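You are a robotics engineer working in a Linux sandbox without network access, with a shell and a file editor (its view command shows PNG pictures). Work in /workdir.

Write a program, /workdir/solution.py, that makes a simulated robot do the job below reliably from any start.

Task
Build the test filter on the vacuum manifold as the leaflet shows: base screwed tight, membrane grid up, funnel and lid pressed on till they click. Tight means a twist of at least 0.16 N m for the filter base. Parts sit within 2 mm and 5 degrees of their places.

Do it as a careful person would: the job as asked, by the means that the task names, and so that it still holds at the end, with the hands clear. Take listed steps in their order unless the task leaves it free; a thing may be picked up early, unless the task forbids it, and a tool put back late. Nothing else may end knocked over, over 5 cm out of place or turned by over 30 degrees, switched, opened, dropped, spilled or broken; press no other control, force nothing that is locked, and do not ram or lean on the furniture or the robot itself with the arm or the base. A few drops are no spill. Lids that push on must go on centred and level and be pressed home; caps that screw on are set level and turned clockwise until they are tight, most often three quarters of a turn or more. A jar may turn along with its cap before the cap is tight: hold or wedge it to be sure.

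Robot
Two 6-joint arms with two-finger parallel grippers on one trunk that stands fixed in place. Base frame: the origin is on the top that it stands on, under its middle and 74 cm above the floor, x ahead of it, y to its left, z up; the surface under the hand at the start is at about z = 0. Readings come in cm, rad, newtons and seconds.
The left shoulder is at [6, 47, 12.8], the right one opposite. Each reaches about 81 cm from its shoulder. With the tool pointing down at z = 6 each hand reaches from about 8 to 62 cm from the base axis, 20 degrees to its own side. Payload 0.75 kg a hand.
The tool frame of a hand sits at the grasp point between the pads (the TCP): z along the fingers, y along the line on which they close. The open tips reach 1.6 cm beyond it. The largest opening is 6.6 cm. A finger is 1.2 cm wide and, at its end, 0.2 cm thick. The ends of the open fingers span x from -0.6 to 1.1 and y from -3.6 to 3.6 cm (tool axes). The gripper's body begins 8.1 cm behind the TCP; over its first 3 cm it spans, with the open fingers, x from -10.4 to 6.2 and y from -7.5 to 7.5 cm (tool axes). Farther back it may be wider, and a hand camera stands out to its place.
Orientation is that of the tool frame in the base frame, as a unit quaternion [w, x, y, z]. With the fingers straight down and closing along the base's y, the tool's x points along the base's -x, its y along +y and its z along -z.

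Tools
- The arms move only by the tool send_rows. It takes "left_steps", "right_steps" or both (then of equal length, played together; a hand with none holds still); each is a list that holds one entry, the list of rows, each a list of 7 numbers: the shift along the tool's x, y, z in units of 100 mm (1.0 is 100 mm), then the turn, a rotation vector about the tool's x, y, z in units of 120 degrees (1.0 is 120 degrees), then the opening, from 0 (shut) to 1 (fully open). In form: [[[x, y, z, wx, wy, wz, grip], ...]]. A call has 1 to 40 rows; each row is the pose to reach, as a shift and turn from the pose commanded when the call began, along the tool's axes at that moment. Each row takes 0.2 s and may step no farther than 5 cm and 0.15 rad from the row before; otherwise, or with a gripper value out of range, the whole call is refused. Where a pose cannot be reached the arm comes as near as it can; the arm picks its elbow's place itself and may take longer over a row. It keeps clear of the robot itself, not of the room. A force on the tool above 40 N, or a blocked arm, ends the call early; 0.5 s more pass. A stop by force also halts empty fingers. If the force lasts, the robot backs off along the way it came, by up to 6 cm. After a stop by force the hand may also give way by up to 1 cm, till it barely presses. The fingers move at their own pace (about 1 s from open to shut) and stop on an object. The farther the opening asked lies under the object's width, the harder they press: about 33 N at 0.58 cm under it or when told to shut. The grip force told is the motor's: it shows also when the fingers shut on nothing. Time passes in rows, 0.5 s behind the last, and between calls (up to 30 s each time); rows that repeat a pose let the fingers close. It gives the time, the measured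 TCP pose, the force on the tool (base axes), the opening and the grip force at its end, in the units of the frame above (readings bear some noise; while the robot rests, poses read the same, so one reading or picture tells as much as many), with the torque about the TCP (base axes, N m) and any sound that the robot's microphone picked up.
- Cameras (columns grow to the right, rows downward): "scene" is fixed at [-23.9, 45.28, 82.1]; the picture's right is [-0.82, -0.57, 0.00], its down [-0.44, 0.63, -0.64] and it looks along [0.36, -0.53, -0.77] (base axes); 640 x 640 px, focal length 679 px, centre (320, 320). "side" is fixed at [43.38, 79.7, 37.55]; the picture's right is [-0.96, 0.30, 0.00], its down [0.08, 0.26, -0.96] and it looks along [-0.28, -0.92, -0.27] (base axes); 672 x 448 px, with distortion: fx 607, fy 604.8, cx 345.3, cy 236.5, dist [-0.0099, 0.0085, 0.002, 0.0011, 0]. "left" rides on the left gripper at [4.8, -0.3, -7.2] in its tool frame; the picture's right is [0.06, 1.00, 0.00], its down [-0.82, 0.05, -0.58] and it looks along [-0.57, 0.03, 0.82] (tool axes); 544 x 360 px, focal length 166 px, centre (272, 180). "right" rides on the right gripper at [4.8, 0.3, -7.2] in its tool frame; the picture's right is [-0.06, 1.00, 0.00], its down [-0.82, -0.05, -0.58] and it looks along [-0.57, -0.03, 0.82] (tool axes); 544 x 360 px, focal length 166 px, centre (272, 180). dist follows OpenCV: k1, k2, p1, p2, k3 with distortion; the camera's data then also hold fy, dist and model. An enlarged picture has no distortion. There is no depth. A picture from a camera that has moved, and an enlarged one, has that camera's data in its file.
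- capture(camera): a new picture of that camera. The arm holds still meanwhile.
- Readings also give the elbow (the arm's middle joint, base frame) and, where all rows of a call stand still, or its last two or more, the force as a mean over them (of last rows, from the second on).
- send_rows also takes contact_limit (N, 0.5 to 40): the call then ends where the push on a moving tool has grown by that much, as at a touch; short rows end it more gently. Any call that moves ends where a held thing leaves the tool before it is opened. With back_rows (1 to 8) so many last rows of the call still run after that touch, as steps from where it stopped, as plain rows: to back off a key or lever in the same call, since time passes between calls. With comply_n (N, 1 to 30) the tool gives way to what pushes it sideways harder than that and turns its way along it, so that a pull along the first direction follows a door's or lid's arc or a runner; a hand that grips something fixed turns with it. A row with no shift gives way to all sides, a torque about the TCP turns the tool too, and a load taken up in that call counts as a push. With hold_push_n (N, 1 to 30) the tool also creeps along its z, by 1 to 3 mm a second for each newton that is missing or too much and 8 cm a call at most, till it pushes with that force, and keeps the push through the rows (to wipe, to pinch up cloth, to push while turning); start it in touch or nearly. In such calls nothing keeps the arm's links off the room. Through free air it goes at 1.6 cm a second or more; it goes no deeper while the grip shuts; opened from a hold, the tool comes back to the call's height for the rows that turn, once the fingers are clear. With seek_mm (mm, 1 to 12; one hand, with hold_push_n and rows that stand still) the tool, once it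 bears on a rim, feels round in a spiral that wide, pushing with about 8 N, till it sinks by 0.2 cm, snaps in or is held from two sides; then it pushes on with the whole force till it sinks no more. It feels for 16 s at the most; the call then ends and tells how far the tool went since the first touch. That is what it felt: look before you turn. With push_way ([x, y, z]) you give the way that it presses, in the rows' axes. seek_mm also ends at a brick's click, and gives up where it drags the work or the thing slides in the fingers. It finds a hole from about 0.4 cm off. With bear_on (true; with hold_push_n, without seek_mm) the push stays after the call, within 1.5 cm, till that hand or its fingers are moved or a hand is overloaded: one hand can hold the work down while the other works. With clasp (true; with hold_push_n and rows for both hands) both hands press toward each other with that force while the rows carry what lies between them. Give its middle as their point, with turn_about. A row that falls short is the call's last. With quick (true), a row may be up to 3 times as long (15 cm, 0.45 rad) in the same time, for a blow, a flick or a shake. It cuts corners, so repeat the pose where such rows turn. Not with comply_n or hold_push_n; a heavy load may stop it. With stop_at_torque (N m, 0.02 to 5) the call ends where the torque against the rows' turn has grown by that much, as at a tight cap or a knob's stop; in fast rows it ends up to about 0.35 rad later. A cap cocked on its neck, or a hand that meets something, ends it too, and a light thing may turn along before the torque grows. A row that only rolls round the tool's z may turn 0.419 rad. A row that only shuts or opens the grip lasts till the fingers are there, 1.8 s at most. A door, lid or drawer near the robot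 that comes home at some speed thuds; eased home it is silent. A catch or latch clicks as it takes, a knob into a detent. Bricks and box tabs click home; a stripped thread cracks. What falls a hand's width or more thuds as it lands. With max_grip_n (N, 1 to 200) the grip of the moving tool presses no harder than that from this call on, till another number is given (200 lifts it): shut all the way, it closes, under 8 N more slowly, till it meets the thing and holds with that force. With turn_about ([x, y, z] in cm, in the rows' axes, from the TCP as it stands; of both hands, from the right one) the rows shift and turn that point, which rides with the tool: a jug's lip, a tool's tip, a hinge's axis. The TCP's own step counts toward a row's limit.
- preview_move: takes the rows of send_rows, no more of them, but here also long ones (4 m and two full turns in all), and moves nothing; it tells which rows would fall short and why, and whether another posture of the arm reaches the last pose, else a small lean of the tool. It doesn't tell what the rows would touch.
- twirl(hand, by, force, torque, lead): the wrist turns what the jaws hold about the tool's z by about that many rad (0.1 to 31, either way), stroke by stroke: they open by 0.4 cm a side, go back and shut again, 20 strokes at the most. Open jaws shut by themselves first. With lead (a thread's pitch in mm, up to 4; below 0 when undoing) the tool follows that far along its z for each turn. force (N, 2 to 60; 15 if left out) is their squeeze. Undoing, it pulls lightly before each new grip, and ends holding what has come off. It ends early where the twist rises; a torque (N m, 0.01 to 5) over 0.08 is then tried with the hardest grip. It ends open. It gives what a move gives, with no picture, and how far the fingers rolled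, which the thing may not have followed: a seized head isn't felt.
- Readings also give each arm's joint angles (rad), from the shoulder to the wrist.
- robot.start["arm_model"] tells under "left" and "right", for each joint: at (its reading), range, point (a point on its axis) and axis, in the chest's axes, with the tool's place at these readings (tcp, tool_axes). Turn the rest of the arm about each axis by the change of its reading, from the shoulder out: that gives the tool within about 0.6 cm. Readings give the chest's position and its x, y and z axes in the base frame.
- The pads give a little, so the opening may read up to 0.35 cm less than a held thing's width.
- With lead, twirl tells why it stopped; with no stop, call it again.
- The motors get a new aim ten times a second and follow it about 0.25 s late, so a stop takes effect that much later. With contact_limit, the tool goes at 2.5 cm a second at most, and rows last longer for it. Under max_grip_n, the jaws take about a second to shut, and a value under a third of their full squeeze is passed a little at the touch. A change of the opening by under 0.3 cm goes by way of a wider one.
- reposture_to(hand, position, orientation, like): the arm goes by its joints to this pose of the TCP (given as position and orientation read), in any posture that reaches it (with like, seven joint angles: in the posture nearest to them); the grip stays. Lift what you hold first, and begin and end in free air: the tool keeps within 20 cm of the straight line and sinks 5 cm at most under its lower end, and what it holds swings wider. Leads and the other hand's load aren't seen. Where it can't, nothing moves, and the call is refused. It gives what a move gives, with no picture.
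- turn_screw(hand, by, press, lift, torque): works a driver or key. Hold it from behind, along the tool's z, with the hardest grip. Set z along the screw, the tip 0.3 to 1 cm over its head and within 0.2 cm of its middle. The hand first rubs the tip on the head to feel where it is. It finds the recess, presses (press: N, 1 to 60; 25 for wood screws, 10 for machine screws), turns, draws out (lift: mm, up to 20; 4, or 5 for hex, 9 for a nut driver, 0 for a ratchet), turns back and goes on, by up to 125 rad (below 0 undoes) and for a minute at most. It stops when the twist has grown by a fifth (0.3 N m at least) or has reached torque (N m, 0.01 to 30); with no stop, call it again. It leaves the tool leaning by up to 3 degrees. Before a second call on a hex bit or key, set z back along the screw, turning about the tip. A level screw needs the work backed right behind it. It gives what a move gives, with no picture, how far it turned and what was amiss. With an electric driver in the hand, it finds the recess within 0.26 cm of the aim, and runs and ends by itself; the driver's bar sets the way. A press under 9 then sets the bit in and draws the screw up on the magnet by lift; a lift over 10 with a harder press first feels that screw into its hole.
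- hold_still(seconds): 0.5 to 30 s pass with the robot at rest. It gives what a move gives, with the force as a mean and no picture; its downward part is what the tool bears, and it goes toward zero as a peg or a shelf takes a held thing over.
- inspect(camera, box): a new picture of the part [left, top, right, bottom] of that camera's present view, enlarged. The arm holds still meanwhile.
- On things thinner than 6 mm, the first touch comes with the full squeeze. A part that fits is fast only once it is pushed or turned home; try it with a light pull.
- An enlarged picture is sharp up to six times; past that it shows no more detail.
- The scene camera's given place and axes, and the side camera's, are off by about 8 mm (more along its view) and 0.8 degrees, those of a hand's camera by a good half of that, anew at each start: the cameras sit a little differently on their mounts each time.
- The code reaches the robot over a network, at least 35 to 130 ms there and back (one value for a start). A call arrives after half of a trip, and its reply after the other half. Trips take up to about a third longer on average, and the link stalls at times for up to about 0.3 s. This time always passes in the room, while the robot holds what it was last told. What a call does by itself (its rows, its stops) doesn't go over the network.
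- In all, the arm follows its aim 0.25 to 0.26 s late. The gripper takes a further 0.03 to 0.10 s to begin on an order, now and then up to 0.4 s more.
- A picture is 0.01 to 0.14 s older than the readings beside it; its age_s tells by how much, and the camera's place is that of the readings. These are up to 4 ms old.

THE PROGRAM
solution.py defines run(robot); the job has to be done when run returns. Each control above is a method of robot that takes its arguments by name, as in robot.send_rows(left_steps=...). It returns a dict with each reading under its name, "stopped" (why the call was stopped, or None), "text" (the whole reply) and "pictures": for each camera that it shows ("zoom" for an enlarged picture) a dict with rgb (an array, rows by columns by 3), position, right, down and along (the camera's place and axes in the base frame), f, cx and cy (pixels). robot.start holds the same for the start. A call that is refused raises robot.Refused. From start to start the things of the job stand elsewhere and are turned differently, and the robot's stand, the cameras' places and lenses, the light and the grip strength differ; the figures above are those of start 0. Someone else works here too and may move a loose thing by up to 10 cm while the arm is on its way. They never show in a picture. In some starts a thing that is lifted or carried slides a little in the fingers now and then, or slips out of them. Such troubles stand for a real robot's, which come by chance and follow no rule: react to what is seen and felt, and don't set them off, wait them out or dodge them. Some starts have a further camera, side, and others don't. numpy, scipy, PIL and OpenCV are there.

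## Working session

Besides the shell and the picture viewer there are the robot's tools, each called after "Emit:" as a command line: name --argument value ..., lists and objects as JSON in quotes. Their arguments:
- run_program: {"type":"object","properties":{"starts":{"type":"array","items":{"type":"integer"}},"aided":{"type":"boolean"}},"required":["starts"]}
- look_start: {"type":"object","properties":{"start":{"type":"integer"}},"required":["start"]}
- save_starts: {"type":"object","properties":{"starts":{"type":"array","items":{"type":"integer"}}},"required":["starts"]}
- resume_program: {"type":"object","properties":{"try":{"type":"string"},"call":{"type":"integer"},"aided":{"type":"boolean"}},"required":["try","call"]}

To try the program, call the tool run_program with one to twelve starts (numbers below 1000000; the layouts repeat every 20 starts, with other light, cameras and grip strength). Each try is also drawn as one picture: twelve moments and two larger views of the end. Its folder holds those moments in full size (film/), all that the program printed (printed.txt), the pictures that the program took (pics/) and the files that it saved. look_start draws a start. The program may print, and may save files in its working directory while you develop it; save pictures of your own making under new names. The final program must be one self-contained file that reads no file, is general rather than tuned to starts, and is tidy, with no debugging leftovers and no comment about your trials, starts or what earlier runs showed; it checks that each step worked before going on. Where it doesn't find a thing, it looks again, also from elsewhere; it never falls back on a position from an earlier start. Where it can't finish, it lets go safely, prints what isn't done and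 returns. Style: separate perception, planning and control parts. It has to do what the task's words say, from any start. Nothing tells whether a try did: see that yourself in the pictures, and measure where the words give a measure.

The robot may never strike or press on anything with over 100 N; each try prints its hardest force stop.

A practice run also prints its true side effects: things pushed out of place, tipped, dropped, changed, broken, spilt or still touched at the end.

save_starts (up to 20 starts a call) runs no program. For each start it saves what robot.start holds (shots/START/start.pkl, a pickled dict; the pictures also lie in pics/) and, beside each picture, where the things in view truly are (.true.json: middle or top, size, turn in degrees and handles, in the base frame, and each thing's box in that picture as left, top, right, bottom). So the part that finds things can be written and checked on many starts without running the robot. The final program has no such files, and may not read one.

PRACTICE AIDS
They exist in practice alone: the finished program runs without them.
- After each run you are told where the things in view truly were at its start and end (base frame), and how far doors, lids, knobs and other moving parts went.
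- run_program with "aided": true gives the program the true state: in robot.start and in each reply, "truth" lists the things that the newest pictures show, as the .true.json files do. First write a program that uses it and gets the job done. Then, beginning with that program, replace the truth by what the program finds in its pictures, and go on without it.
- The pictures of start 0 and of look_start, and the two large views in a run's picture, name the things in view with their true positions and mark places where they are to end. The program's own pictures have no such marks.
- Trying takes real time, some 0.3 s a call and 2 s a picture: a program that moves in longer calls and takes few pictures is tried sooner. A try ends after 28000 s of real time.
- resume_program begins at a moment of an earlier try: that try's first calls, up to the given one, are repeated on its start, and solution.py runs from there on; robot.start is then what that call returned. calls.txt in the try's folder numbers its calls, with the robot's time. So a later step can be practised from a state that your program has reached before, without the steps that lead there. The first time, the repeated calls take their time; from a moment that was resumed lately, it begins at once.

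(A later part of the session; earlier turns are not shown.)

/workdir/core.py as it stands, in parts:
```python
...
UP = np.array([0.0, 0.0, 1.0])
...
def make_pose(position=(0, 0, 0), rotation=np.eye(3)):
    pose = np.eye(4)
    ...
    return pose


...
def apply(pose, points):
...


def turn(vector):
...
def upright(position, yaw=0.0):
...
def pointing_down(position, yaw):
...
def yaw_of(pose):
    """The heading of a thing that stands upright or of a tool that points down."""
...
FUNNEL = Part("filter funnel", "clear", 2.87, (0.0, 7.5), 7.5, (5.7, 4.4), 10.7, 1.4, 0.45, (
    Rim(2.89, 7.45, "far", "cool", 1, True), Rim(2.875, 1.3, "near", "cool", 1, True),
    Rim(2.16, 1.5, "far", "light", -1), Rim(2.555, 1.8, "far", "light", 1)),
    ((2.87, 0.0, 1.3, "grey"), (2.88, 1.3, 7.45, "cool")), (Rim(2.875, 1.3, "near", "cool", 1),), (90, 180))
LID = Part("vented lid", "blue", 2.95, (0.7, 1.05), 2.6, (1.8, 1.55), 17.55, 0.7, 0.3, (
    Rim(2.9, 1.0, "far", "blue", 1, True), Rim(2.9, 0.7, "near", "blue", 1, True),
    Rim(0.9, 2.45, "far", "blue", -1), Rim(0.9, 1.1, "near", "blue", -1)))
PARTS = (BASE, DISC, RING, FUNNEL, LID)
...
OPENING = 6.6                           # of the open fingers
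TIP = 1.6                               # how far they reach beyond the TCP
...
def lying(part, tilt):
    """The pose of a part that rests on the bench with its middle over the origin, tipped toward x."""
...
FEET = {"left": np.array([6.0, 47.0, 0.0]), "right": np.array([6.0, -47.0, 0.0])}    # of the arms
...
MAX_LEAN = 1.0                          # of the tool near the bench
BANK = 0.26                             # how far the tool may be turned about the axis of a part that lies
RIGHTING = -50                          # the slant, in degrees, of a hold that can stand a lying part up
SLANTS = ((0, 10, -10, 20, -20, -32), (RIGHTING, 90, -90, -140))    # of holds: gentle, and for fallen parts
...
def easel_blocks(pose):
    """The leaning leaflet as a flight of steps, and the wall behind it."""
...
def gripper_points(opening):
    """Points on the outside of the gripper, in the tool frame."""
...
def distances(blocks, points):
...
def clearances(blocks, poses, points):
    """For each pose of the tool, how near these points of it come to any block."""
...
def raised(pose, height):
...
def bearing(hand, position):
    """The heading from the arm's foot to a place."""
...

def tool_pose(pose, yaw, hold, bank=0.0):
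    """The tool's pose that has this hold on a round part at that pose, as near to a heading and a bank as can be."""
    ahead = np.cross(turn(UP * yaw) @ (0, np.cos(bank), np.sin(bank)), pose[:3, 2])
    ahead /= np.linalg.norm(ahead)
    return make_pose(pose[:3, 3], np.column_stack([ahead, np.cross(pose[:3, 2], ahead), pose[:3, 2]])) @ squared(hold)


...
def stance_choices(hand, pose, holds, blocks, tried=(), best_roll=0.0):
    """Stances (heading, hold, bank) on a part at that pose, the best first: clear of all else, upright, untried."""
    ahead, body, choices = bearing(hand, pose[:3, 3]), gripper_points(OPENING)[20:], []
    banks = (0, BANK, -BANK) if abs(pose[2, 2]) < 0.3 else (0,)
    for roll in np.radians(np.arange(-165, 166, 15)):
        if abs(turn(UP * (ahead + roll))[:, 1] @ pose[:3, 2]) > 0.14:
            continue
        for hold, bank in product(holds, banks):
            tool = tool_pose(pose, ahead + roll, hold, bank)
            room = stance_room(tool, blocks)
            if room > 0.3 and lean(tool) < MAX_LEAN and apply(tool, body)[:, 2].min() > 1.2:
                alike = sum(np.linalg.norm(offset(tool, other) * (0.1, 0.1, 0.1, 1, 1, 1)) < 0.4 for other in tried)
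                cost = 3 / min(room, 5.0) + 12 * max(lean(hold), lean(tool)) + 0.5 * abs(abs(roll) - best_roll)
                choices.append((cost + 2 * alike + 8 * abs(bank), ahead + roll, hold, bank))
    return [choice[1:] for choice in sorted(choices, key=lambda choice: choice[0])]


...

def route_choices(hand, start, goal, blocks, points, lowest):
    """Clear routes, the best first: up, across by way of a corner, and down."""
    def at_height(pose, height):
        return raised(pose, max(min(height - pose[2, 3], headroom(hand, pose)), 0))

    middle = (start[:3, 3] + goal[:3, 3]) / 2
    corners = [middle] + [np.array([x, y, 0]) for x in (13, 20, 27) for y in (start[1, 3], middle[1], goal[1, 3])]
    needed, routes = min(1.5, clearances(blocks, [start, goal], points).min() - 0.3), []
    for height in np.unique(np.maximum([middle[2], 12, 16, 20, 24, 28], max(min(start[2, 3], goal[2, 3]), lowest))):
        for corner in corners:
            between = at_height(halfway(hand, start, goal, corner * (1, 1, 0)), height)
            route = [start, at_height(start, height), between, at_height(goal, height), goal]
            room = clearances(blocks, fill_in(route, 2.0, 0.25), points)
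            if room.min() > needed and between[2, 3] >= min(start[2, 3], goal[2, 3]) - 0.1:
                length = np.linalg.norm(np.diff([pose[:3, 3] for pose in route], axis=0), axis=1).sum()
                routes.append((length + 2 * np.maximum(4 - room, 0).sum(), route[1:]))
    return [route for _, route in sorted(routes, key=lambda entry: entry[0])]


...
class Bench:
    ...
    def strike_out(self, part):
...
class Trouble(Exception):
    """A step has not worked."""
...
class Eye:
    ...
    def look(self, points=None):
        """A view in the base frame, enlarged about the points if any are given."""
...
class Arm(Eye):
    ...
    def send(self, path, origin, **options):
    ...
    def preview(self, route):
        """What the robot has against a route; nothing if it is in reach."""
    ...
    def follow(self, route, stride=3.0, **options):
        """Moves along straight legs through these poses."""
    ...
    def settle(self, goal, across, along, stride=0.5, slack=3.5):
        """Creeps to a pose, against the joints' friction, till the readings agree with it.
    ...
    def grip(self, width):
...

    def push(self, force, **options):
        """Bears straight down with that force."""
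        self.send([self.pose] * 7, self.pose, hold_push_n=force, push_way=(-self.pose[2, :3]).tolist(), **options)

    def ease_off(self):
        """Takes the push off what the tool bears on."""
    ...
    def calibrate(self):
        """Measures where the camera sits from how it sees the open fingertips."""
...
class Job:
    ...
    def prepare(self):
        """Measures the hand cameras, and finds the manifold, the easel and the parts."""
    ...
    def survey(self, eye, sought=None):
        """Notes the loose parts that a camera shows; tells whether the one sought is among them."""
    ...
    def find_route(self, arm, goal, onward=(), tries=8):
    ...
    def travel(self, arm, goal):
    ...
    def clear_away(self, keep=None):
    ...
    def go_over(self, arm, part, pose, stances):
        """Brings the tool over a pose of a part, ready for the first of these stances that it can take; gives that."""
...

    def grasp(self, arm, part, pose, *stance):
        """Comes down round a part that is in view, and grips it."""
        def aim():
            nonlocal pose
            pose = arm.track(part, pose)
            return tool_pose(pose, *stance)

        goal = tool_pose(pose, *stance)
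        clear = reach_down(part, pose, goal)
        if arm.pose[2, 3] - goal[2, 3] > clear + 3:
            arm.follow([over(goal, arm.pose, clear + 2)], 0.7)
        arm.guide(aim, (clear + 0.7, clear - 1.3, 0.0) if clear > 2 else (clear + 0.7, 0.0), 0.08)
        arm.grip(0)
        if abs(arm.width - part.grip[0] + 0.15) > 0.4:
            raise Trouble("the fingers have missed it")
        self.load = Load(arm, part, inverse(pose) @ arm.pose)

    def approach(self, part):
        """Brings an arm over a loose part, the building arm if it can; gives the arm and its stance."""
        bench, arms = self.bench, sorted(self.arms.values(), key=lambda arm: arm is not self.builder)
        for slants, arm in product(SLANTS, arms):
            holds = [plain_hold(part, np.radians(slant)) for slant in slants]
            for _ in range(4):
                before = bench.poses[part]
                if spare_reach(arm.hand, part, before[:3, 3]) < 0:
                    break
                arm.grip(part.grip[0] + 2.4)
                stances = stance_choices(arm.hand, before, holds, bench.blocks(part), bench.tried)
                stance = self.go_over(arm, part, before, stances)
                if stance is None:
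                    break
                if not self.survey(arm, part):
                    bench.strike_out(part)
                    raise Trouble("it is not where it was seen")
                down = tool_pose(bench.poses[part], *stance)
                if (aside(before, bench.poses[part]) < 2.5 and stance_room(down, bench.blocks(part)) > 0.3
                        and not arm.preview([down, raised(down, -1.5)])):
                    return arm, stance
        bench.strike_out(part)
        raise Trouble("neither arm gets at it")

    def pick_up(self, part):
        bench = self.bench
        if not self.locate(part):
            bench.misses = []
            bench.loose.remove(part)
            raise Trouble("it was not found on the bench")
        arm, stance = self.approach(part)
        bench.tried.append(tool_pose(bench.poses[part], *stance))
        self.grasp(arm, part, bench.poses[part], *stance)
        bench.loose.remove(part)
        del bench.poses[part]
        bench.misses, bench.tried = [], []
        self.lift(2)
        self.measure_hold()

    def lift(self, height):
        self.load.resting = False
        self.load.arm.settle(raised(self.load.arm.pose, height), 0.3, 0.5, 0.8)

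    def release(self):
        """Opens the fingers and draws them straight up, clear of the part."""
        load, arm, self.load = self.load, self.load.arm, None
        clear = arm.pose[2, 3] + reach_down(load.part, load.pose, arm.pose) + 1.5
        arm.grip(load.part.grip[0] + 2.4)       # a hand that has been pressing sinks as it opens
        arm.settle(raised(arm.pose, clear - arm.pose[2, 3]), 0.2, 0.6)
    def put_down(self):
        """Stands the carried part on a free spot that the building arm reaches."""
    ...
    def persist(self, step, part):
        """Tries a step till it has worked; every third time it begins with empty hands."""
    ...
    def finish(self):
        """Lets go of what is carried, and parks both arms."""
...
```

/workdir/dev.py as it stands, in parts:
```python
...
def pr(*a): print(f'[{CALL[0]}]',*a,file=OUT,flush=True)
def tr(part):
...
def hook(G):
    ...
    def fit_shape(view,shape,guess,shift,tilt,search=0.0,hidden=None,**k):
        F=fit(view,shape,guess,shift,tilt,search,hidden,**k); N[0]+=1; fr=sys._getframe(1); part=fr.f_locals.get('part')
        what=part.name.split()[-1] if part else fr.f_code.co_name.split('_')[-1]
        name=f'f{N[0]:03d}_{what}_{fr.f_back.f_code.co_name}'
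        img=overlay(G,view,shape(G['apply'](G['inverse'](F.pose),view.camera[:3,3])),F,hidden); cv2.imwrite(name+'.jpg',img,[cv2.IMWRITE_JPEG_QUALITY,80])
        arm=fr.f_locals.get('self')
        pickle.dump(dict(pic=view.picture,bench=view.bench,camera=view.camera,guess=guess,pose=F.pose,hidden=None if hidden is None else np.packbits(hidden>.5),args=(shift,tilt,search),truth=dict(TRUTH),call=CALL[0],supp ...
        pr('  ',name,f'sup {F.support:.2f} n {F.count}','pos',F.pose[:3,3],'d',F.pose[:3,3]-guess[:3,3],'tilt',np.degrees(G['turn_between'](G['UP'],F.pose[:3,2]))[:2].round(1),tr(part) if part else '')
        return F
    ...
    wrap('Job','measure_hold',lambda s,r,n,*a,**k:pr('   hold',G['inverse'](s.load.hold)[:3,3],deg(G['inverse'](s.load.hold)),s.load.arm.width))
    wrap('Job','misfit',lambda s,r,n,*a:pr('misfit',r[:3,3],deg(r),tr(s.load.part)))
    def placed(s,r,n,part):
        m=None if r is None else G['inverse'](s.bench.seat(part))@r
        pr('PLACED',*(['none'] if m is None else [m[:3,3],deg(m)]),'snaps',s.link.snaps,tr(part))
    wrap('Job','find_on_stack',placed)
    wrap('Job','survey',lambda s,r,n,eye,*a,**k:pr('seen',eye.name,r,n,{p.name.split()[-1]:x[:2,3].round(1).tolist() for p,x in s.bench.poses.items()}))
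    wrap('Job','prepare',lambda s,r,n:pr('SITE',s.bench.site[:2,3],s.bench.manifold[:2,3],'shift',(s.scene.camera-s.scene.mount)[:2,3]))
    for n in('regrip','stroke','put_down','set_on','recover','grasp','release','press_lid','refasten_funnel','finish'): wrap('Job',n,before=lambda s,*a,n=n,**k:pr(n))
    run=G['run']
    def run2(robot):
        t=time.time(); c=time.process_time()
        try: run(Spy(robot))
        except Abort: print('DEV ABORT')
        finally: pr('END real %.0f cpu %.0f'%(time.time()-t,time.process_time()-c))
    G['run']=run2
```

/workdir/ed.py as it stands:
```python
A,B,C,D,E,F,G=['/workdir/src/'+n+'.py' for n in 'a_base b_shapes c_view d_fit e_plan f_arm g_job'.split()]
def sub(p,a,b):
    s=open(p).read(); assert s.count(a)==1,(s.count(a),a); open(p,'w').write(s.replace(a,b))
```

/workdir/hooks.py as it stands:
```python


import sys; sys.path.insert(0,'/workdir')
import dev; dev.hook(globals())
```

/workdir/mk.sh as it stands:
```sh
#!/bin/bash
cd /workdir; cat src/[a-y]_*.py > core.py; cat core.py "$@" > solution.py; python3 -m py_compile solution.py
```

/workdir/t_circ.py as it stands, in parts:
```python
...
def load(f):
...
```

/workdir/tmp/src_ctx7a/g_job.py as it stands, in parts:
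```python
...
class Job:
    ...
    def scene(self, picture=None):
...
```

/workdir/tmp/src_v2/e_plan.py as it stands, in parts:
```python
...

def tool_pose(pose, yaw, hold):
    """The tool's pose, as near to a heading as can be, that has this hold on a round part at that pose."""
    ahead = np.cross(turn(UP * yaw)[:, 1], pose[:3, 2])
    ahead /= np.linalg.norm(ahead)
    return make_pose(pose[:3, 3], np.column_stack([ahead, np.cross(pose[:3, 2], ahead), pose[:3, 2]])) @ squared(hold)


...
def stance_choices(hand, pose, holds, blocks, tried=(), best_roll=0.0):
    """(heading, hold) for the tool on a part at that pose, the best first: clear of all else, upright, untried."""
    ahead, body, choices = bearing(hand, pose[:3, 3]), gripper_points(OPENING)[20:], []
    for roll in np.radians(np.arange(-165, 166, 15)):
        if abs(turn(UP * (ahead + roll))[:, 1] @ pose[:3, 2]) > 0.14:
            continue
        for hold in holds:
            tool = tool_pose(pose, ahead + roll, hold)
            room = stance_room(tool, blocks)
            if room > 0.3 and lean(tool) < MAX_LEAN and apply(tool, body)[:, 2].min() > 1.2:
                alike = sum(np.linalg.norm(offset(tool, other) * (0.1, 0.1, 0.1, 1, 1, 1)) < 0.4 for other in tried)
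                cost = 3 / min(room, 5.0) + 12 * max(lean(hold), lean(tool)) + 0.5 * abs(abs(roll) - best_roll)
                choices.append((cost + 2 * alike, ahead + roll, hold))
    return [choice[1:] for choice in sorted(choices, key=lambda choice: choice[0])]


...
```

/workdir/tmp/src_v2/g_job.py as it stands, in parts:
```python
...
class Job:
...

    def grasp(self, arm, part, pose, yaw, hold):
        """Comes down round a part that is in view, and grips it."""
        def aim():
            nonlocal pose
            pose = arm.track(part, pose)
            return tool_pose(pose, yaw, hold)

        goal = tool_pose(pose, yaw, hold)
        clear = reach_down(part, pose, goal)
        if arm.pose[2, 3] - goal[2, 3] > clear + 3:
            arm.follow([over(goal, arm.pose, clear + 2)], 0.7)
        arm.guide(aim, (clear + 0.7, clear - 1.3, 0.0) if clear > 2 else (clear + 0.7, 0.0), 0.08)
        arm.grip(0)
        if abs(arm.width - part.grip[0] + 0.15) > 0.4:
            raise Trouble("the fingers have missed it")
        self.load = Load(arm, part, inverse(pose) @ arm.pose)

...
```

```bash
cd /workdir && python3 - <<'E'
from ed import *
# take the banked stances out again
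sub(E,"BANK = 0.26                             # how far the tool may be turned about the axis of a part that lies\n","")
sub(E,'''def tool_pose(pose, yaw, hold, bank=0.0):
    """The tool's pose that has this hold on a round part at that pose, as near to a heading and a bank as can be."""
    ahead = np.cross(turn(UP * yaw) @ (0, np.cos(bank), np.sin(bank)), pose[:3, 2])''','''def tool_pose(pose, yaw, hold):
    """The tool's pose, as near to a heading as can be, that has this hold on a round part at that pose."""
    ahead = np.cross(turn(UP * yaw)[:, 1], pose[:3, 2])''')
sub(E,'''"""Stances (heading, hold, bank) on a part at that pose, the best first: clear of all else, upright, untried."""''','''"""(heading, hold) for the tool on a part at that pose, the best first: clear of all else, upright, untried."""''')
sub(E,"    banks = (0, BANK, -BANK) if abs(pose[2, 2]) < 0.3 else (0,)\n","")
sub(E,'''        for hold, bank in product(holds, banks):
            tool = tool_pose(pose, ahead + roll, hold, bank)''','''        for hold in holds:
            tool = tool_pose(pose, ahead + roll, hold)''')
sub(E,"choices.append((cost + 2 * alike + 8 * abs(bank), ahead + roll, hold, bank))","choices.append((cost + 2 * alike, ahead + roll, hold))")
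sub(G,"def grasp(self, arm, part, pose, *stance):","def grasp(self, arm, part, pose, yaw, hold):")
sub(G,"            return tool_pose(pose, *stance)\n\n        goal = tool_pose(pose, *stance)","            return tool_pose(pose, yaw, hold)\n\n        goal = tool_pose(pose, yaw, hold)")
E
mkdir -p tmp/src_v2b && cp src/*.py tmp/src_v2b/
python3 - <<'E'
import sys; sys.path.insert(0,'/workdir')
from ed import *
sub(E,'''def route_choices(''','''def room_beside(pose, blocks):
    """How much room there is round a funnel that lies at that pose."""
    return distances(blocks, apply(pose, np.linspace(0, FUNNEL.height, 3)[:, None] * UP) * (1, 1, 0)).min() - FUNNEL.radius


def hemmed_in(part, pose, blocks):
    """Whether this is a funnel on its side that has rolled up to something."""
    return part is FUNNEL and abs(pose[2, 2]) < 0.3 and room_beside(pose, blocks) < 5


def rolling_strokes(pose, yaw, blocks):
    """Paths on which the shut fingertips ride on a lying funnel and roll it toward more room, the longest first.

    The tool heads as near to yaw as can be, and leans away from what the funnel lies against.
    """
    across = np.cross(UP, pose[:3, 2])
    ahead = max((across, -across), key=lambda way: room_beside(make_pose(5 * way) @ pose, blocks))
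    heading = np.arctan2(ahead[1], ahead[0])
    middle = upright(apply(pose, UP * FUNNEL.height / 2), heading)
    tool = make_pose(rotation=turn((0, 0.4, 0))) @ pointing_down(UP * TIP, np.pi * (np.cos(heading - yaw) < 0))
    strokes = [[middle @ make_pose(FUNNEL.radius * np.array([angle - first + np.sin(angle), 0, np.cos(angle)])) @ tool
                for angle in np.linspace(first, 0.5, 12)] for first in (-0.8, -0.55, -0.3, -0.1, 0.1)]
    return [stroke for stroke in strokes if clearances(blocks, stroke, gripper_points(OPENING)).min() > 0.3]


def route_choices(''')
sub(F,'''    def push(self, force, **options):
        """Bears straight down with that force."""
        self.send([self.pose] * 7, self.pose, hold_push_n=force, push_way=(-self.pose[2, :3]).tolist(), **options)
''','''    def push(self, force, path=None, **options):
        """Bears straight down with that force: on the spot, or along a path that begins where the tool is."""
        path = path or [self.pose] * 7
        self.send(path, path[0], hold_push_n=force, push_way=(-self.pose[2, :3]).tolist(), **options)
''')
sub(G,'''                    return arm, stance
        bench.strike_out(part)
        raise Trouble("neither arm gets at it")
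''','''                    return arm, stance
        return None

    def roll_clear(self):
        """Rolls the lying funnel away from what hems it in; tells whether an arm has got at it."""
        bench, pose, blocks = self.bench, self.bench.poses[FUNNEL], self.bench.blocks(FUNNEL)
        arm = self.arms["left" if pose[1, 3] > 0 else "right"]
        self.clear_away(arm)
        strokes = rolling_strokes(pose, bearing(arm.hand, pose[:3, 3]), blocks)
        route = strokes and self.find_route(arm, raised(strokes[0][-1], 5))
        if not route:
            return False
        arm.follow(route)
        for count in range(4):
            arm.grip(OPENING)
            if not (self.survey(arm, FUNNEL) and hemmed_in(FUNNEL, bench.poses[FUNNEL], blocks)):
                return count > 0
            strokes = rolling_strokes(bench.poses[FUNNEL], yaw_of(arm.pose), blocks)
            stroke = next((s for s in strokes if not arm.preview([raised(s[0], 3), raised(s[0], -0.5)])), None)
            if stroke is None:
                return count > 0
            arm.grip(0)
            arm.follow([raised(stroke[0], 3)], 1.0)
            arm.settle(raised(stroke[0], 0.2), 0.15, 0.2)
            arm.push(2, stroke[:1] * 4 + stroke)
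            arm.follow([raised(arm.pose, 5)], 1.0)
        return True
''')
sub(G,'''        arm, stance = self.approach(part)
''','''        hemmed = hemmed_in(part, bench.poses[part], bench.blocks(part))
        found = not (hemmed and bench.tried) and self.approach(part)
        if not found:
            bench.tried = []
            if not (hemmed and self.roll_clear()):
                bench.strike_out(part)
            raise Trouble("neither arm gets at it")
        arm, stance = found
''')
E
cat > exp13.py <<'E'

import sys; sys.path.insert(0,"/workdir")
import dev
class _R:
    def __init__(s,r):
        s._r=r; s.Refused=r.Refused; st=dict(r.hold_still(seconds=0.5)); st['pictures']={}
        for c in('left','right','scene'): st['pictures'][c]=r.capture(camera=c)['pictures'][c]
        s.start=st
    def __getattr__(s,n): return getattr(s._r,n)
def _resume(robot,site,easel,built):
    job=Job(_R(robot)); b=job.bench
    b.site=upright((*site[:2],0),site[2]); b.manifold=b.site; b.built=list(built); b.loose=[p for p in PARTS if p not in built]
    b.easel=easel_blocks(upright((*easel[:2],0),easel[2])); job.builder=job.arms['left' if site[1]>0 else 'right']
    for arm in job.arms.values():
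        arm.follow([raised(arm.pose,3)]); arm.follow([arm.home]); dev.pr('calib',arm.calibrate())
    return job
def _run(robot):
    job=_resume(robot,(18,-5,0),(43.6,-18.9,0),PARTS[:3])
    job.survey(job.scene)
    job.persist(job.take,FUNNEL); print('taken')
def run(robot):
    try: _run(robot)
    except Exception as e: print('CRASH',repr(e)); import traceback; traceback.print_exc(file=dev.OUT)
E
sed -i "s/for n in('regrip',/for n in('roll_clear','regrip',/" dev.py; ./mk.sh exp13.py hooks.py
```

```text
(no output)
```

Emit:
resume_program --try "047_start306" --call 488 --aided true

```text
start 306: the program ran to its end; ended at 616 s after 184 calls; force stops 0; side effects: test funnel is still touched; picture: runs/051_start306/film.png
truly, at the start (base frame, cm): support disc middle [7.4, 10.0, 0.5], turned -177.0 degrees; membrane ring middle [11.3, -23.1, 0.5], turned -93.0 degrees; filter base middle [10.8, -7.4, 1.8], turned 85.0 degrees; filter funnel middle [15.4, 16.0, 3.8], turned -48.0 degrees; vented lid middle [35.7, 10.1, 1.3], turned 85.0 degrees; leaflet middle [43.6, -18.9, 13.3], turned -91.0 degrees
truly, at the end (base frame, cm): support disc middle [18.0, -5.0, 11.2], turned 125.0 degrees; membrane ring middle [18.0, -5.1, 11.6], turned 170.0 degrees; filter base middle [18.0, -5.0, 9.3], turned 99.0 degrees; filter funnel middle [8.6, 6.0, 5.6], turned 112.0 degrees; vented lid middle [35.7, 10.1, 1.3], turned 85.0 degrees; leaflet middle [43.6, -18.9, 13.3], turned -91.0 degrees
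filter funnel: neither arm gets at it
taken
```

```bash
cd /workdir && cp final_v3.py solution.py; d=$(ls -d runs/*_start306 | tail -1); echo $d; cut -c1-190 $d/log.txt | grep -v "^\[[0-9]*\]  *\. [lr] 1 " | head -110
```

```text
runs/051_start306
[1] CALL hold_still {'seconds': 0.5}   [21.39, -42.42, 30.12] [5.5, 2.6, 3.4] [0.01, -0.27, -0.07] 6.57
[5]       . l 2 [20.74, 42.92, 32.81] [-5.1, 0.2, -8.9] [-0.06, -0.26, -0.01] 6.59
[8]    f001_calibrate__resume sup 0.86 n 83 pos [20.62 42.14 30.46] d [-0.58 -0.21  0.1 ] tilt [ 101.4 -148. ] 
[8] calib True
[9]       . r 2 [21.08, -42.52, 33.1] [-4.5, -1.0, -7.2] [0.04, -0.23, -0.02] 6.57
[10]       . r 2 [21.34, -42.31, 30.14] [6.0, -0.9, 6.9] [-0.02, 0.26, 0.05] 6.57
[12]    f002_calibrate__resume sup 0.99 n 95 pos [ 20.91 -42.84  30.51] d [-0.4  -0.53  0.43] tilt [  24.4 -177.5] 
[12] calib True
[14]    f003_funnel_identify sup 0.11 n 24 pos [14.31 35.71  0.  ] d [ 0.26 -0.04  0.  ] tilt [-0.4 -0.2] T[14.2, 35.4] z-1.2 tilt90 yaw100.0
[15]    f004_lid_identify sup 0.91 n 125 pos [35.87 10.8  -0.45] d [ 0.12 -0.1  -0.45] tilt [ 0.7 -0.7] T[35.7, 10.1] z0.0 tilt0 yaw85.0
[15] seen scene False 3 {'lid': [35.9, 10.8]}
[17]    f005_funnel_identify sup 0.14 n 31 pos [14.34 35.66 -0.01] d [ 0.29 -0.09 -0.01] tilt [ 0.1 -0.4] T[14.2, 35.4] z-1.2 tilt90 yaw100.0
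[18]    f006_funnel_any sup 0.82 n 136 mid [14.37 35.79  2.51] tilt 90 T[14.2, 35.4] z-1.2 tilt90 yaw100.0
[19]    f007_lid_identify sup 0.91 n 126 pos [35.87 10.79 -0.45] d [ 0.12 -0.11 -0.45] tilt [ 0.7 -0.7] T[35.7, 10.1] z0.0 tilt0 yaw85.0
[19] seen scene True 4 {'lid': [35.9, 10.8], 'funnel': [10.7, 35.1]}
[20]       . l 3 [21.15, 42.35, 30.2] [1.2, -0.3, 3.7] [0.02, 0.22, -0.05] 6.59
[20] over left [10.68 35.13  2.5 ] None 0 calls
[21]       . l 3 [21.15, 42.35, 30.19] [0.8, -0.3, 2.4] [0.01, 0.19, 0.0] 6.59
[22] preview hort: row 8, 9, 10 (row 8: the arm would meet the robot's body; short by 1.7 c
[23] preview hort: row 7, 8, 9 (row 7: the arm would meet the robot's body; short by 1.8 cm
[24] preview hort: row 10, 11, 12 (row 10: the arm would meet the robot's body; short by 2.
[25] preview hort: row 8, 9, 10 (row 8: the arm would meet the robot's body; short by 2.3 c
[25] over left [10.68 35.13  2.5 ] None 4 calls
[25] roll_clear
[27]       . l 16 [15.5, 30.34, 11.44] [-4.0, 7.4, -1.4] [-0.07, 0.02, 0.03] 6.59
[28]       . l 3 [15.52, 30.32, 11.45] [-2.8, 6.1, -1.1] [-0.12, 0.03, 0.06] 6.59
[30]    f008_funnel_identify sup 0.08 n 20 pos [14.45 34.74 -0.02] d [ 0.05  0.04 -0.02] tilt [ 0.  -0.1] T[14.2, 35.4] z-1.2 tilt90 yaw100.0
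[31]    f009_funnel_any sup 0.75 n 128 mid [13.57 35.19  2.7 ] tilt 91 T[14.2, 35.4] z-1.2 tilt90 yaw100.0
[31] seen left True 3 {'lid': [35.9, 10.8], 'funnel': [9.9, 34.5]}
[32] preview hort: row 2 (row 2: the arm would meet the robot's body; short by 1.5 cm and 0
[34]       . l 3 [15.56, 30.27, 11.45] [-0.5, 4.4, 1.7] [0.16, 0.1, 0.09] 0.0
[35]       . l 7 [13.53, 35.56, 9.42] [3.0, -8.6, 0.6] [0.22, 0.12, 0.03] 0.0
[42]    settle 7 err mm [-1.1 -0.2  1.8] deg 0.2
[43] CALL  {'hold_push_n': 2}   [14.27, 30.62, 6.88] [-2.2, 4.5, 8.2] [0.33, 0.09, 0.0] 0.0
[44]       . l 5 [14.31, 30.58, 10.94] [1.1, 1.1, -7.5] [-0.24, -0.15, -0.03] 0.0
[45]       . l 3 [14.31, 30.58, 10.96] [-0.4, -0.2, 0.1] [-0.03, 0.01, -0.01] 6.6
[47]    f010_funnel_identify sup 0.07 n 17 pos [14.85 32.07 -0.02] d [ 0.8  -0.18 -0.02] tilt [-0.   0.2] T[14.7, 32.2] z-1.1 tilt90 yaw100.0
[48]    f011_funnel_any sup 0.87 n 149 mid [14.18 32.06  2.73] tilt 91 T[14.7, 32.2] z-1.1 tilt90 yaw100.0
[48] seen left True 3 {'lid': [35.9, 10.8], 'funnel': [10.5, 31.3]}
[50]       . l 3 [14.31, 30.59, 10.96] [0.7, -0.2, 0.6] [0.0, 0.04, 0.02] 0.0
[51]       . l 4 [13.91, 33.14, 9.75] [2.2, -8.3, 0.0] [0.21, 0.16, 0.06] 0.0
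[60]    settle 9 err mm [-0.4  0.9  0.3] deg 0.3
[61] CALL  {'hold_push_n': 2}   [15.29, 27.12, 5.98] [-2.8, 8.2, 0.0] [-0.01, -0.06, -0.06] 0.0
[62]       . l 6 [15.22, 26.97, 10.23] [-0.3, 0.4, -7.7] [-0.25, -0.16, -0.05] 0.0
[63]       . l 3 [15.16, 26.91, 10.33] [1.1, -1.7, -4.1] [-0.1, -0.01, 0.0] 6.62
[65]    f012_funnel_identify sup 0.16 n 41 pos [15.98 24.73 -0.54] d [-0.17 -0.52 -0.54] tilt [-0.5  0.1] T[16.0, 24.7] z-0.9 tilt90 yaw-82.0
[66]    f013_funnel_any sup 0.88 n 150 mid [15.54 24.59  2.73] tilt 91 T[16.0, 24.7] z-0.9 tilt90 yaw-82.0
[66] seen left True 3 {'lid': [35.9, 10.8], 'funnel': [11.8, 24.0]}
[66] recover
[67]       . l 3 [15.17, 26.87, 10.38] [1.3, -2.0, -3.9] [-0.05, -0.01, -0.02] 6.62
[73]    settle 6 err mm [ 0.2  0.2 -1.2] deg 0.2
[76]    f014_funnel_identify sup 0.17 n 45 pos [16.2  24.63  0.02] d [ 0.05 -0.27  0.02] tilt [-0.4 -1.3] T[16.0, 24.7] z-0.9 tilt90 yaw-82.0
[77]    f015_funnel_any sup 0.91 n 157 mid [15.36 24.46  2.75] tilt 91 T[16.0, 24.7] z-0.9 tilt90 yaw-82.0
[77] seen left True 3 {'lid': [35.9, 10.8], 'funnel': [11.7, 23.9]}
[79]    f016_funnel_identify sup 0.11 n 24 pos [15.29 25.63 -0.01] d [-0.16  0.03 -0.01] tilt [-0.2 -0.8] T[16.0, 24.7] z-0.9 tilt90 yaw-82.0
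[80]    f017_funnel_any sup 0.78 n 145 mid [16.21 25.21  2.49] tilt 90 T[16.0, 24.7] z-0.9 tilt90 yaw-82.0
[80] seen scene True 3 {'lid': [35.9, 10.8], 'funnel': [12.5, 24.7]}
[81]       . l 3 [15.21, 26.77, 16.5] [1.3, -3.7, -2.2] [-0.12, -0.03, -0.01] 6.62
[81] over left [12.5  24.68  2.48] None 0 calls
[82]       . l 3 [15.21, 26.76, 16.53] [1.9, -3.9, -2.3] [-0.15, -0.01, -0.03] 6.62
[84]       . l 19 [17.97, 25.61, 13.14] [-5.6, 5.2, -2.7] [-0.1, -0.33, 0.06] 6.62
[84] over left [12.5  24.68  2.48] yaw 1 lean 50 2 calls
[86]    f018_funnel_identify sup 0.18 n 46 pos [17.16 24.    1.63] d [-0.04 -0.55  1.63] tilt [-0.3 -1.7] T[16.0, 24.7] z-0.9 tilt90 yaw-82.0
[87]    f019_funnel_any sup 0.92 n 158 mid [16.1  24.33  2.98] tilt 91 T[16.0, 24.7] z-0.9 tilt90 yaw-82.0
[87] seen left True 3 {'lid': [35.9, 10.8], 'funnel': [12.4, 23.7]}
[88] grasp
[89]       . l 6 [18.53, 24.38, 9.46] [2.6, -1.1, 4.0] [0.15, 0.18, -0.17] 6.62
[90]    f020_funnel_track sup 0.87 n 132 pos [12.41 23.85  3.  ] d [ 0.01  0.14 -0.03] tilt [-14.6  89.4] T[16.0, 24.7] z-0.9 tilt90 yaw-82.0
[93]    settle 3 err mm [-0.6  0.1  5.6] deg 0.4
[94]    f021_funnel_track sup 0.88 n 126 pos [12.45 23.86  2.99] d [ 0.04  0.01 -0.01] tilt [-14.5  89.1] T[16.0, 24.7] z-0.9 tilt90 yaw-82.0
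[99]    settle 5 err mm [-1.   0.3  1.8] deg 0.2
[100]    f022_funnel_track sup 0.86 n 139 pos [12.47 23.95  2.98] d [ 0.02  0.09 -0.01] tilt [-14.4  89.1] T[16.0, 24.7] z-0.9 tilt90 yaw-82.0
[105]    settle 5 err mm [0.3 0.5 1.2] deg 0.2
[106]    f023_funnel_track sup 0.81 n 116 pos [12.51 24.    2.96] d [ 0.04  0.05 -0.03] tilt [-14.7  88.8] T[16.0, 24.7] z-0.9 tilt90 yaw-82.0
[107]       . l 3 [18.11, 24.9, 3.38] [5.4, -3.5, 8.5] [0.12, 0.18, -0.18] 5.69
[111]    settle 4 err mm [ 0.3  0.1 -0.9] deg 0.9
[112]    f024_funnel_measure_hold sup 0.84 n 129 pos [12.53 24.01  4.96] d [-0.   -0.05  0.05] tilt [-14.1  89. ] T[16.0, 24.8] z1.0 tilt90 yaw-82.0
[112]    hold [4.04 0.01 4.03] [-43.4   0.1] 5.69
[112] put_down
[114]       . l 27 [9.48, 6.4, 9.28] [-4.8, 7.7, 0.1] [0.01, -0.29, 0.19] 5.69
[114] over left [9. 6. 0.] yaw -131 lean 49 2 calls
[118]    settle 4 err mm [ 0.3 -0.5 -0.4] deg 0.4
[124]    settle 6 err mm [-0.7 -1.7 18.1] deg 1.0
[126] release
[127]       . l 3 [9.17, 6.16, 6.01] [0.1, -0.9, 0.3] [0.03, -0.15, 0.03] 6.58
[140]    settle 13 err mm [ 1.   0.4 -2.6] deg 0.3
[142]    f025_funnel_identify sup 0.61 n 133 pos [ 8.83  6.6  -0.31] d [ 0.03  0.25 -0.31] tilt [ 0.4 -0.6] T[8.6, 5.9] z0.0 tilt0 yaw112.0
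[143]    f026_funnel_any sup 0.65 n 170 mid [8.84 6.51 3.29] tilt 1 T[8.6, 5.9] z0.0 tilt0 yaw112.0
[143] seen scene True 3 {'lid': [35.9, 10.8], 'funnel': [8.8, 6.6]}
[144]       . r 3 [21.13, -42.37, 30.07] [0.5, -0.3, -0.1] [-0.01, -0.01, 0.02] 6.57
[146]       . l 25 [20.56, 42.58, 30.25] [-4.6, 0.0, -8.3] [-0.15, -0.29, -0.07] 6.58
[148]       . r 19 [8.93, 6.69, 14.68] [0.2, 4.1, 4.6] [-0.21, -0.04, -0.05] 6.57
[148] over right [ 8.83  6.6  -0.31] yaw 72 lean 0 4 calls
[150]    f027_funnel_identify sup 0.89 n 221 pos [9.32 5.53 0.07] d [ 0.52 -0.12  0.07] tilt [-1.3 -1.3] T[8.6, 5.9] z0.0 tilt0 yaw112.0
[150] seen right True 2 {'lid': [35.9, 10.8], 'funnel': [9.3, 5.5]}
[151] grasp
[152]       . r 5 [8.87, 5.86, 10.05] [1.4, 6.4, 0.1] [0.01, 0.02, 0.04] 6.57
[153]    f028_funnel_track sup 0.83 n 199 pos [9.32 5.61 0.06] d [-0.    0.08 -0.01] tilt [-1.3 -1.5] T[8.6, 5.9] z0.0 tilt0 yaw112.0
[153]    settle 0 err mm [-1.6 -1.1  0.8] deg 1.1
[154]    f029_funnel_track sup 0.82 n 200 pos [9.31 5.62 0.06] d [-0.01  0.01 -0.  ] tilt [-1.3 -1.5] T[8.6, 5.9] z0.0 tilt0 yaw112.0
[158]    settle 4 err mm [-0.  -0.5 -2.3] deg 0.6
[159]    f030_funnel_track sup 0.80 n 193 pos [9.25 5.7  0.05] d [-0.06  0.08 -0.01] tilt [-1.1 -1.5] T[8.6, 5.9] z0.0 tilt0 yaw112.0
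[166]    settle 7 err mm [ 0.1 -0.8  0.7] deg 0.2
[167]    f031_funnel_track sup 0.75 n 180 pos [9.18 5.76 0.06] d [-0.07  0.07  0.01] tilt [-0.7 -1.6] T[8.6, 5.9] z0.0 tilt0 yaw112.0
[177]    settle 10 err mm [-0.4 -0.6  0.7] deg 0.3
[178]    f032_funnel_track sup 0.71 n 170 pos [9.18 5.74 0.07] d [ 0.01 -0.03  0.  ] tilt [-0.5 -1.7] T[8.6, 5.9] z0.0 tilt0 yaw112.0
[179]       . r 3 [8.96, 5.85, 6.18] [-0.3, -6.2, -0.7] [-0.21, -0.04, 0.03] 5.6
[183]    settle 4 err mm [ 0.4  0.3 -2. ] deg 0.7
[184]    f033_funnel_measure_hold sup 0.73 n 176 pos [9.25 5.78 1.92] d [0.02 0.08 0.05] tilt [-1.1 -1.5] T[8.6, 6.0] z1.8 tilt1 yaw112.0
[184]    hold [-0.14 -0.01  6.1 ] [ 0.2 -0.2] 5.6
```

```bash
cd /workdir && cat > exp12.py <<'E'

import sys; sys.path.insert(0,"/workdir")
import dev
def _lay(job, kind, rng):
    global SLANTS
    b=job.bench; keep=SLANTS; SLANTS=((RIGHTING,),)
    try: job.persist(job.pick_up, FUNNEL)
    finally: SLANTS=keep
    arm=job.load.arm; blocks=b.blocks(FUNNEL); side=np.sign(FEET[arm.hand][1])
    for trial in range(40):
        if kind=='foot': a=-side*rng.uniform(0.3,1.5); c=FEET[arm.hand]; r0=20
        elif kind=='pole': a=rng.uniform(-1.5,1.5); c=np.zeros(3); r0=12
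        else: a=rng.uniform(-np.pi,np.pi); c=b.site[:3,3]*(1,1,0); r0=14
        d=np.array([np.cos(a),np.sin(a),0]); spot=c+r0*d
        pose=upright(spot,a+rng.uniform(-.3,.3)+rng.choice([-1,1])*np.pi/2)@lying(FUNNEL,np.pi/2)
        if room_beside(pose,blocks)<1.5 or spot[0]<2 or distances(blocks,spot+4.5*d)<2: continue
        run=next(s for s in np.arange(0,20,.2) if room_beside(make_pose(-s*d)@pose,blocks)<-0.2)
        if run<2: continue
        tool=upright((0,0,0),a)@make_pose(rotation=turn((0,0.2,0)))@pointing_down(UP*TIP,np.pi*(np.cos(a-bearing(arm.hand,spot))<0))
        p0,p1=make_pose(spot+4.6*d+UP*2.4)@tool,make_pose(spot+(3.2-run)*d+UP*2.4)@tool
        if clearances(blocks,[p0,p1],gripper_points(0.5)).min()<0.8 or not job.find_route(arm,raised(p0,9),[p0,p1],2): continue
        st=job.go_over(arm,FUNNEL,pose,stance_choices(arm.hand,pose,[job.load.hold],blocks)[:3])
        if st:
            down=tool_pose(pose,*st); dev.pr('LAY',kind,spot,run)
            arm.settle(raised(down,1.2),.3,.3,.8); arm.settle(raised(down,-1.5),.3,.1,.3,1.1); arm.ease_off()
            b.loose.append(FUNNEL); b.poses[FUNNEL]=job.load.pose; job.release(); arm.follow([raised(arm.pose,3)])
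            job.travel(arm,raised(p0,7)); arm.grip(0); arm.follow([p0],1.0); arm.follow([p1],0.3); arm.follow([make_pose(d*1+UP*8)@arm.pose],1.0)
            arm.grip(OPENING); job.clear_away(); del b.poses[FUNNEL]; job.scene.look()
            return True
    job.put_down(); return None
_roll=Job.roll_clear; ROLLS=[0]
def _r(self):
    ROLLS[0]+=1; return _roll(self)
Job.roll_clear=_r
def _run(robot):
    """practice only: roll the funnel against an obstacle, then get a level hold again"""
    job = Job(robot); job.prepare(); rng = np.random.default_rng(int(abs(robot.start['pictures']['scene']['position'][0])*100))
    job.bench.loose=[FUNNEL,LID]
    for kind in ('foot', rng.choice(['pole','manifold']), 'foot'):
        try:
            got=_lay(job,kind,rng); fell=dev.tr(FUNNEL); c=dev.CALL[0]; ROLLS[0]=0
            if got is None: print('not laid',kind); continue
        except Trouble as t:
            print('HARNESS',kind,t); break
        try:
            job.persist(job.take, FUNNEL)
            print('retaken',kind,fell,'rolls',ROLLS[0],'calls',dev.CALL[0]-c)
            job.put_down(); job.bench.stops=[]
        except Trouble as t:
            print('FAILED',kind,fell,t,dev.tr(FUNNEL)); break
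    job.finish()

def run(robot):
    try: _run(robot)
    except Exception as e: print('CRASH',repr(e)); import traceback; traceback.print_exc(file=dev.OUT)
E
sed -i 's/^        pickle.dump(/        if os.environ.get("PK"): pickle.dump(/' dev.py; ./mk.sh exp12.py hooks.py
```

```text
(no output)
```

Emit:
run_program --starts '[320,321,322,323,324,325,326,328]' --aided true

```text
start 320: the program ran to its end; ended at 1000 s after 979 calls; force stops 0; side effects: none; picture: runs/052_start320/film.png
truly, at the start (base frame, cm): support disc middle [31.2, 22.0, 0.5], turned 89.0 degrees; membrane ring middle [16.1, -36.8, 0.5], turned -167.0 degrees; filter base middle [28.6, -19.3, 1.8], turned 140.0 degrees; filter funnel middle [28.5, 1.0, 3.8], turned 145.0 degrees; vented lid middle [10.1, 32.0, 1.3], turned 159.0 degrees; leaflet middle [51.2, -4.2, 13.3], turned -89.0 degrees
truly, at the end (base frame, cm): support disc middle [31.2, 22.0, 0.5], turned 89.0 degrees; membrane ring middle [16.1, -36.9, 0.5], turned -167.0 degrees; filter base middle [28.6, -19.3, 1.8], turned 140.0 degrees; filter funnel middle [14.5, -24.7, 3.8], turned 125.0 degrees; vented lid middle [10.1, 32.0, 1.3], turned 159.0 degrees
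filter funnel: neither arm gets at it
filter funnel: it is not where it was seen
filter funnel: it is not where it was seen
filter funnel: it is not where it was seen
filter funnel: something is in the way
filter funnel: neither arm gets at it
retaken foot T[9.2, -32.9] z-1.1 tilt90 yaw81.0 rolls 2 calls 350
filter funnel: it is not seen clearly
filter funnel: it is not seen clearly
not laid manifold
filter funnel: something is in the way
filter funnel: it is not where it was seen
filter funnel: it is not where it was seen
filter funnel: something is in the way
filter funnel: neither arm gets at it
retaken foot T[12.2, -32.4] z-0.3 tilt90 yaw-91.0 rolls 1 calls 230

start 321: the program ran to its end; ended at 174 s after 1068 calls; force stops 0; side effects: test funnel is still touched; picture: runs/052_start321/film.png
truly, at the start (base frame, cm): support disc middle [32.0, 16.6, 0.5], turned -159.0 degrees; membrane ring middle [6.0, -33.7, 0.5], turned -25.0 degrees; filter base middle [1.5, -14.9, 1.8], turned -5.0 degrees; filter funnel middle [19.5, 15.7, 3.8], turned 66.0 degrees; vented lid middle [0.1, 23.3, 1.3], turned -119.0 degrees; leaflet middle [43.5, -14.8, 13.3], turned -103.0 degrees
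truly, at the end (base frame, cm): support disc middle [32.0, 16.6, 0.5], turned -159.0 degrees; membrane ring middle [6.0, -33.7, 0.5], turned -25.0 degrees; filter base middle [1.5, -14.9, 1.8], turned -5.0 degrees; filter funnel middle [19.6, 15.3, 6.5], turned 66.0 degrees; vented lid middle [0.1, 23.3, 1.3], turned -119.0 degrees; leaflet middle [43.5, -14.8, 13.3], turned -103.0 degrees
HARNESS foot there is no room to put it down
CRASH Trouble('there is no room to put it down')

start 322: the program ran to its end; ended at 146 s after 180 calls; force stops 0; side effects: none; picture: runs/052_start322/film.png
truly, at the start (base frame, cm): support disc middle [20.0, 6.1, 0.5], turned 104.0 degrees; membrane ring middle [8.5, 22.5, 0.5], turned 56.0 degrees; filter base middle [17.5, 21.3, 1.8], turned 28.0 degrees; filter funnel middle [7.7, -12.4, 3.8], turned -51.0 degrees; vented lid middle [22.4, -9.0, 1.3], turned 22.0 degrees
truly, at the end (base frame, cm): support disc middle [20.0, 6.1, 0.5], turned 104.0 degrees; membrane ring middle [8.5, 22.5, 0.5], turned 56.0 degrees; filter base middle [17.5, 21.3, 1.8], turned 28.0 degrees; filter funnel middle [7.7, -12.4, 3.8], turned -51.0 degrees; vented lid middle [22.4, -9.0, 1.3], turned 22.0 degrees
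filter funnel: it is not where it was seen
filter funnel: it is not where it was seen
filter funnel: it is not where it was seen
filter funnel: it is not where it was seen
filter funnel: it is not where it was seen
filter funnel: it is not where it was seen
filter funnel: it is not where it was seen
filter funnel: it is not where it was seen
filter funnel: it is not where it was seen
HARNESS foot the filter funnel could not be fitted

start 323: the program ran to its end; ended at 280 s after 307 calls; force stops 0; side effects: none; picture: runs/052_start323/film.png
truly, at the start (base frame, cm): support disc middle [30.8, 11.8, 0.5], turned 0.0 degrees; membrane ring middle [12.6, -25.7, 0.5], turned 63.0 degrees; filter base middle [29.6, -10.3, 1.8], turned -116.0 degrees; filter funnel middle [9.5, 32.3, 3.8], turned 40.0 degrees; vented lid middle [0.6, 20.4, 1.3], turned -17.0 degrees; leaflet middle [48.9, -1.4, 13.3], turned -89.0 degrees
truly, at the end (base frame, cm): support disc middle [30.8, 11.8, 0.5], turned 0.0 degrees; membrane ring middle [12.6, -25.7, 0.5], turned 63.0 degrees; filter base middle [29.6, -10.3, 1.8], turned -116.0 degrees; filter funnel middle [9.5, 32.3, 3.8], turned 40.0 degrees; vented lid middle [0.6, 20.4, 1.3], turned -17.0 degrees
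filter funnel: it is not where it was seen
filter funnel: it is not where it was seen
filter funnel: it is not where it was seen
filter funnel: it is not where it was seen
filter funnel: it is not where it was seen
filter funnel: it is not where it was seen
filter funnel: it is not where it was seen
filter funnel: it is not where it was seen
filter funnel: it is not where it was seen
HARNESS foot the filter funnel could not be fitted

start 324: the program ran to its end; ended at 360 s after 335 calls; force stops 0; side effects: none; picture: runs/052_start324/film.png
truly, at the start (base frame, cm): support disc middle [24.1, 39.6, 0.5], turned -73.0 degrees; membrane ring middle [5.7, -9.3, 0.5], turned 128.0 degrees; filter base middle [20.1, -17.1, 1.8], turned -146.0 degrees; filter funnel middle [9.1, 12.6, 3.8], turned 50.0 degrees; vented lid middle [16.2, 28.8, 1.3], turned 50.0 degrees; leaflet middle [41.8, -1.8, 13.3], turned -88.0 degrees
truly, at the end (base frame, cm): support disc middle [24.1, 39.6, 0.5], turned -73.0 degrees; membrane ring middle [5.7, -9.3, 0.5], turned 128.0 degrees; filter base middle [20.1, -17.1, 1.8], turned -146.0 degrees; filter funnel middle [9.1, 12.6, 3.8], turned 50.0 degrees; vented lid middle [16.2, 28.8, 1.3], turned 50.0 degrees; leaflet middle [41.8, -1.8, 13.3], turned -88.0 degrees
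filter funnel: it is not seen clearly
filter funnel: it is not where it was seen
filter funnel: it is not where it was seen
filter funnel: it is not where it was seen
filter funnel: it was not found on the bench
CRASH ValueError('list.remove(x): x not in list')

start 325: the program ran to its end; ended at 745 s after 828 calls; force stops 0; side effects: none; picture: runs/052_start325/film.png
truly, at the start (base frame, cm): support disc middle [1.5, 8.7, 0.5], turned -96.0 degrees; membrane ring middle [25.8, -7.9, 0.5], turned -130.0 degrees; filter base middle [15.4, -15.4, 1.8], turned 73.0 degrees; filter funnel middle [3.7, -11.6, 3.8], turned -136.0 degrees; vented lid middle [24.7, 19.9, 1.3], turned 10.0 degrees; leaflet middle [47.2, -3.9, 13.3], turned -96.0 degrees
truly, at the end (base frame, cm): support disc middle [1.5, 8.7, 0.5], turned -96.0 degrees; membrane ring middle [25.8, -7.9, 0.5], turned -130.0 degrees; filter base middle [15.4, -15.4, 1.8], turned 73.0 degrees; filter funnel middle [13.4, 28.3, 3.8], turned -105.0 degrees; vented lid middle [24.7, 19.9, 1.3], turned 10.0 degrees
filter funnel: neither arm gets at it
retaken foot T[12.0, -33.4] z-1.2 tilt90 yaw-32.0 rolls 1 calls 316
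filter funnel: it is not where it was seen
filter funnel: it is not where it was seen
filter funnel: it is not where it was seen
filter funnel: it is not where it was seen
filter funnel: it is not where it was seen
filter funnel: it is not where it was seen
filter funnel: it is not where it was seen
filter funnel: it is not where it was seen
filter funnel: it is not where it was seen
HARNESS pole the filter funnel could not be fitted

start 326: the program ran to its end; ended at 145 s after 153 calls; force stops 0; side effects: none; picture: runs/052_start326/film.png
truly, at the start (base frame, cm): support disc middle [7.4, 10.0, 0.5], turned -177.0 degrees; membrane ring middle [11.3, -23.1, 0.5], turned -93.0 degrees; filter base middle [10.8, -7.4, 1.8], turned 85.0 degrees; filter funnel middle [15.4, 16.0, 3.8], turned -48.0 degrees; vented lid middle [35.7, 10.1, 1.3], turned 85.0 degrees; leaflet middle [43.6, -18.9, 13.3], turned -91.0 degrees
truly, at the end (base frame, cm): support disc middle [7.4, 10.0, 0.5], turned -177.0 degrees; membrane ring middle [11.3, -23.1, 0.5], turned -93.0 degrees; filter base middle [10.8, -7.4, 1.8], turned 85.0 degrees; filter funnel middle [15.4, 16.0, 3.8], turned -48.0 degrees; vented lid middle [35.7, 10.1, 1.3], turned 85.0 degrees; leaflet middle [43.6, -18.9, 13.3], turned -91.0 degrees
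filter funnel: it is not where it was seen
filter funnel: it is not where it was seen
filter funnel: it is not where it was seen
filter funnel: it is not where it was seen
filter funnel: it is not where it was seen
filter funnel: it is not where it was seen
filter funnel: it is not where it was seen
filter funnel: it is not where it was seen
filter funnel: it is not where it was seen
HARNESS foot the filter funnel could not be fitted

start 328: the program ran to its end; ended at 116 s after 183 calls; force stops 0; side effects: none; picture: runs/052_start328/film.png
truly, at the start (base frame, cm): support disc middle [7.1, -10.0, 0.5], turned 51.0 degrees; membrane ring middle [18.5, -21.1, 0.5], turned 75.0 degrees; filter base middle [29.5, -31.5, 1.8], turned -149.0 degrees; filter funnel middle [22.0, 22.3, 3.8], turned 17.0 degrees; vented lid middle [9.5, 14.9, 1.3], turned -28.0 degrees; leaflet middle [39.1, 2.0, 13.3], turned -88.0 degrees
truly, at the end (base frame, cm): support disc middle [7.1, -10.0, 0.5], turned 51.0 degrees; membrane ring middle [18.5, -21.1, 0.5], turned 75.0 degrees; filter base middle [29.5, -31.5, 1.8], turned -149.0 degrees; filter funnel middle [22.0, 22.3, 3.8], turned 17.0 degrees; vented lid middle [9.5, 14.9, 1.3], turned -28.0 degrees
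filter funnel: it is not where it was seen
filter funnel: it is not where it was seen
filter funnel: it is not where it was seen
filter funnel: it is not where it was seen
filter funnel: it is not where it was seen
filter funnel: it is not where it was seen
filter funnel: it is not where it was seen
filter funnel: it is not where it was seen
filter funnel: it is not where it was seen
HARNESS foot the filter funnel could not be fitted
```

```bash
cd /workdir && cp final_v3.py solution.py
```

```text
(no output)
```

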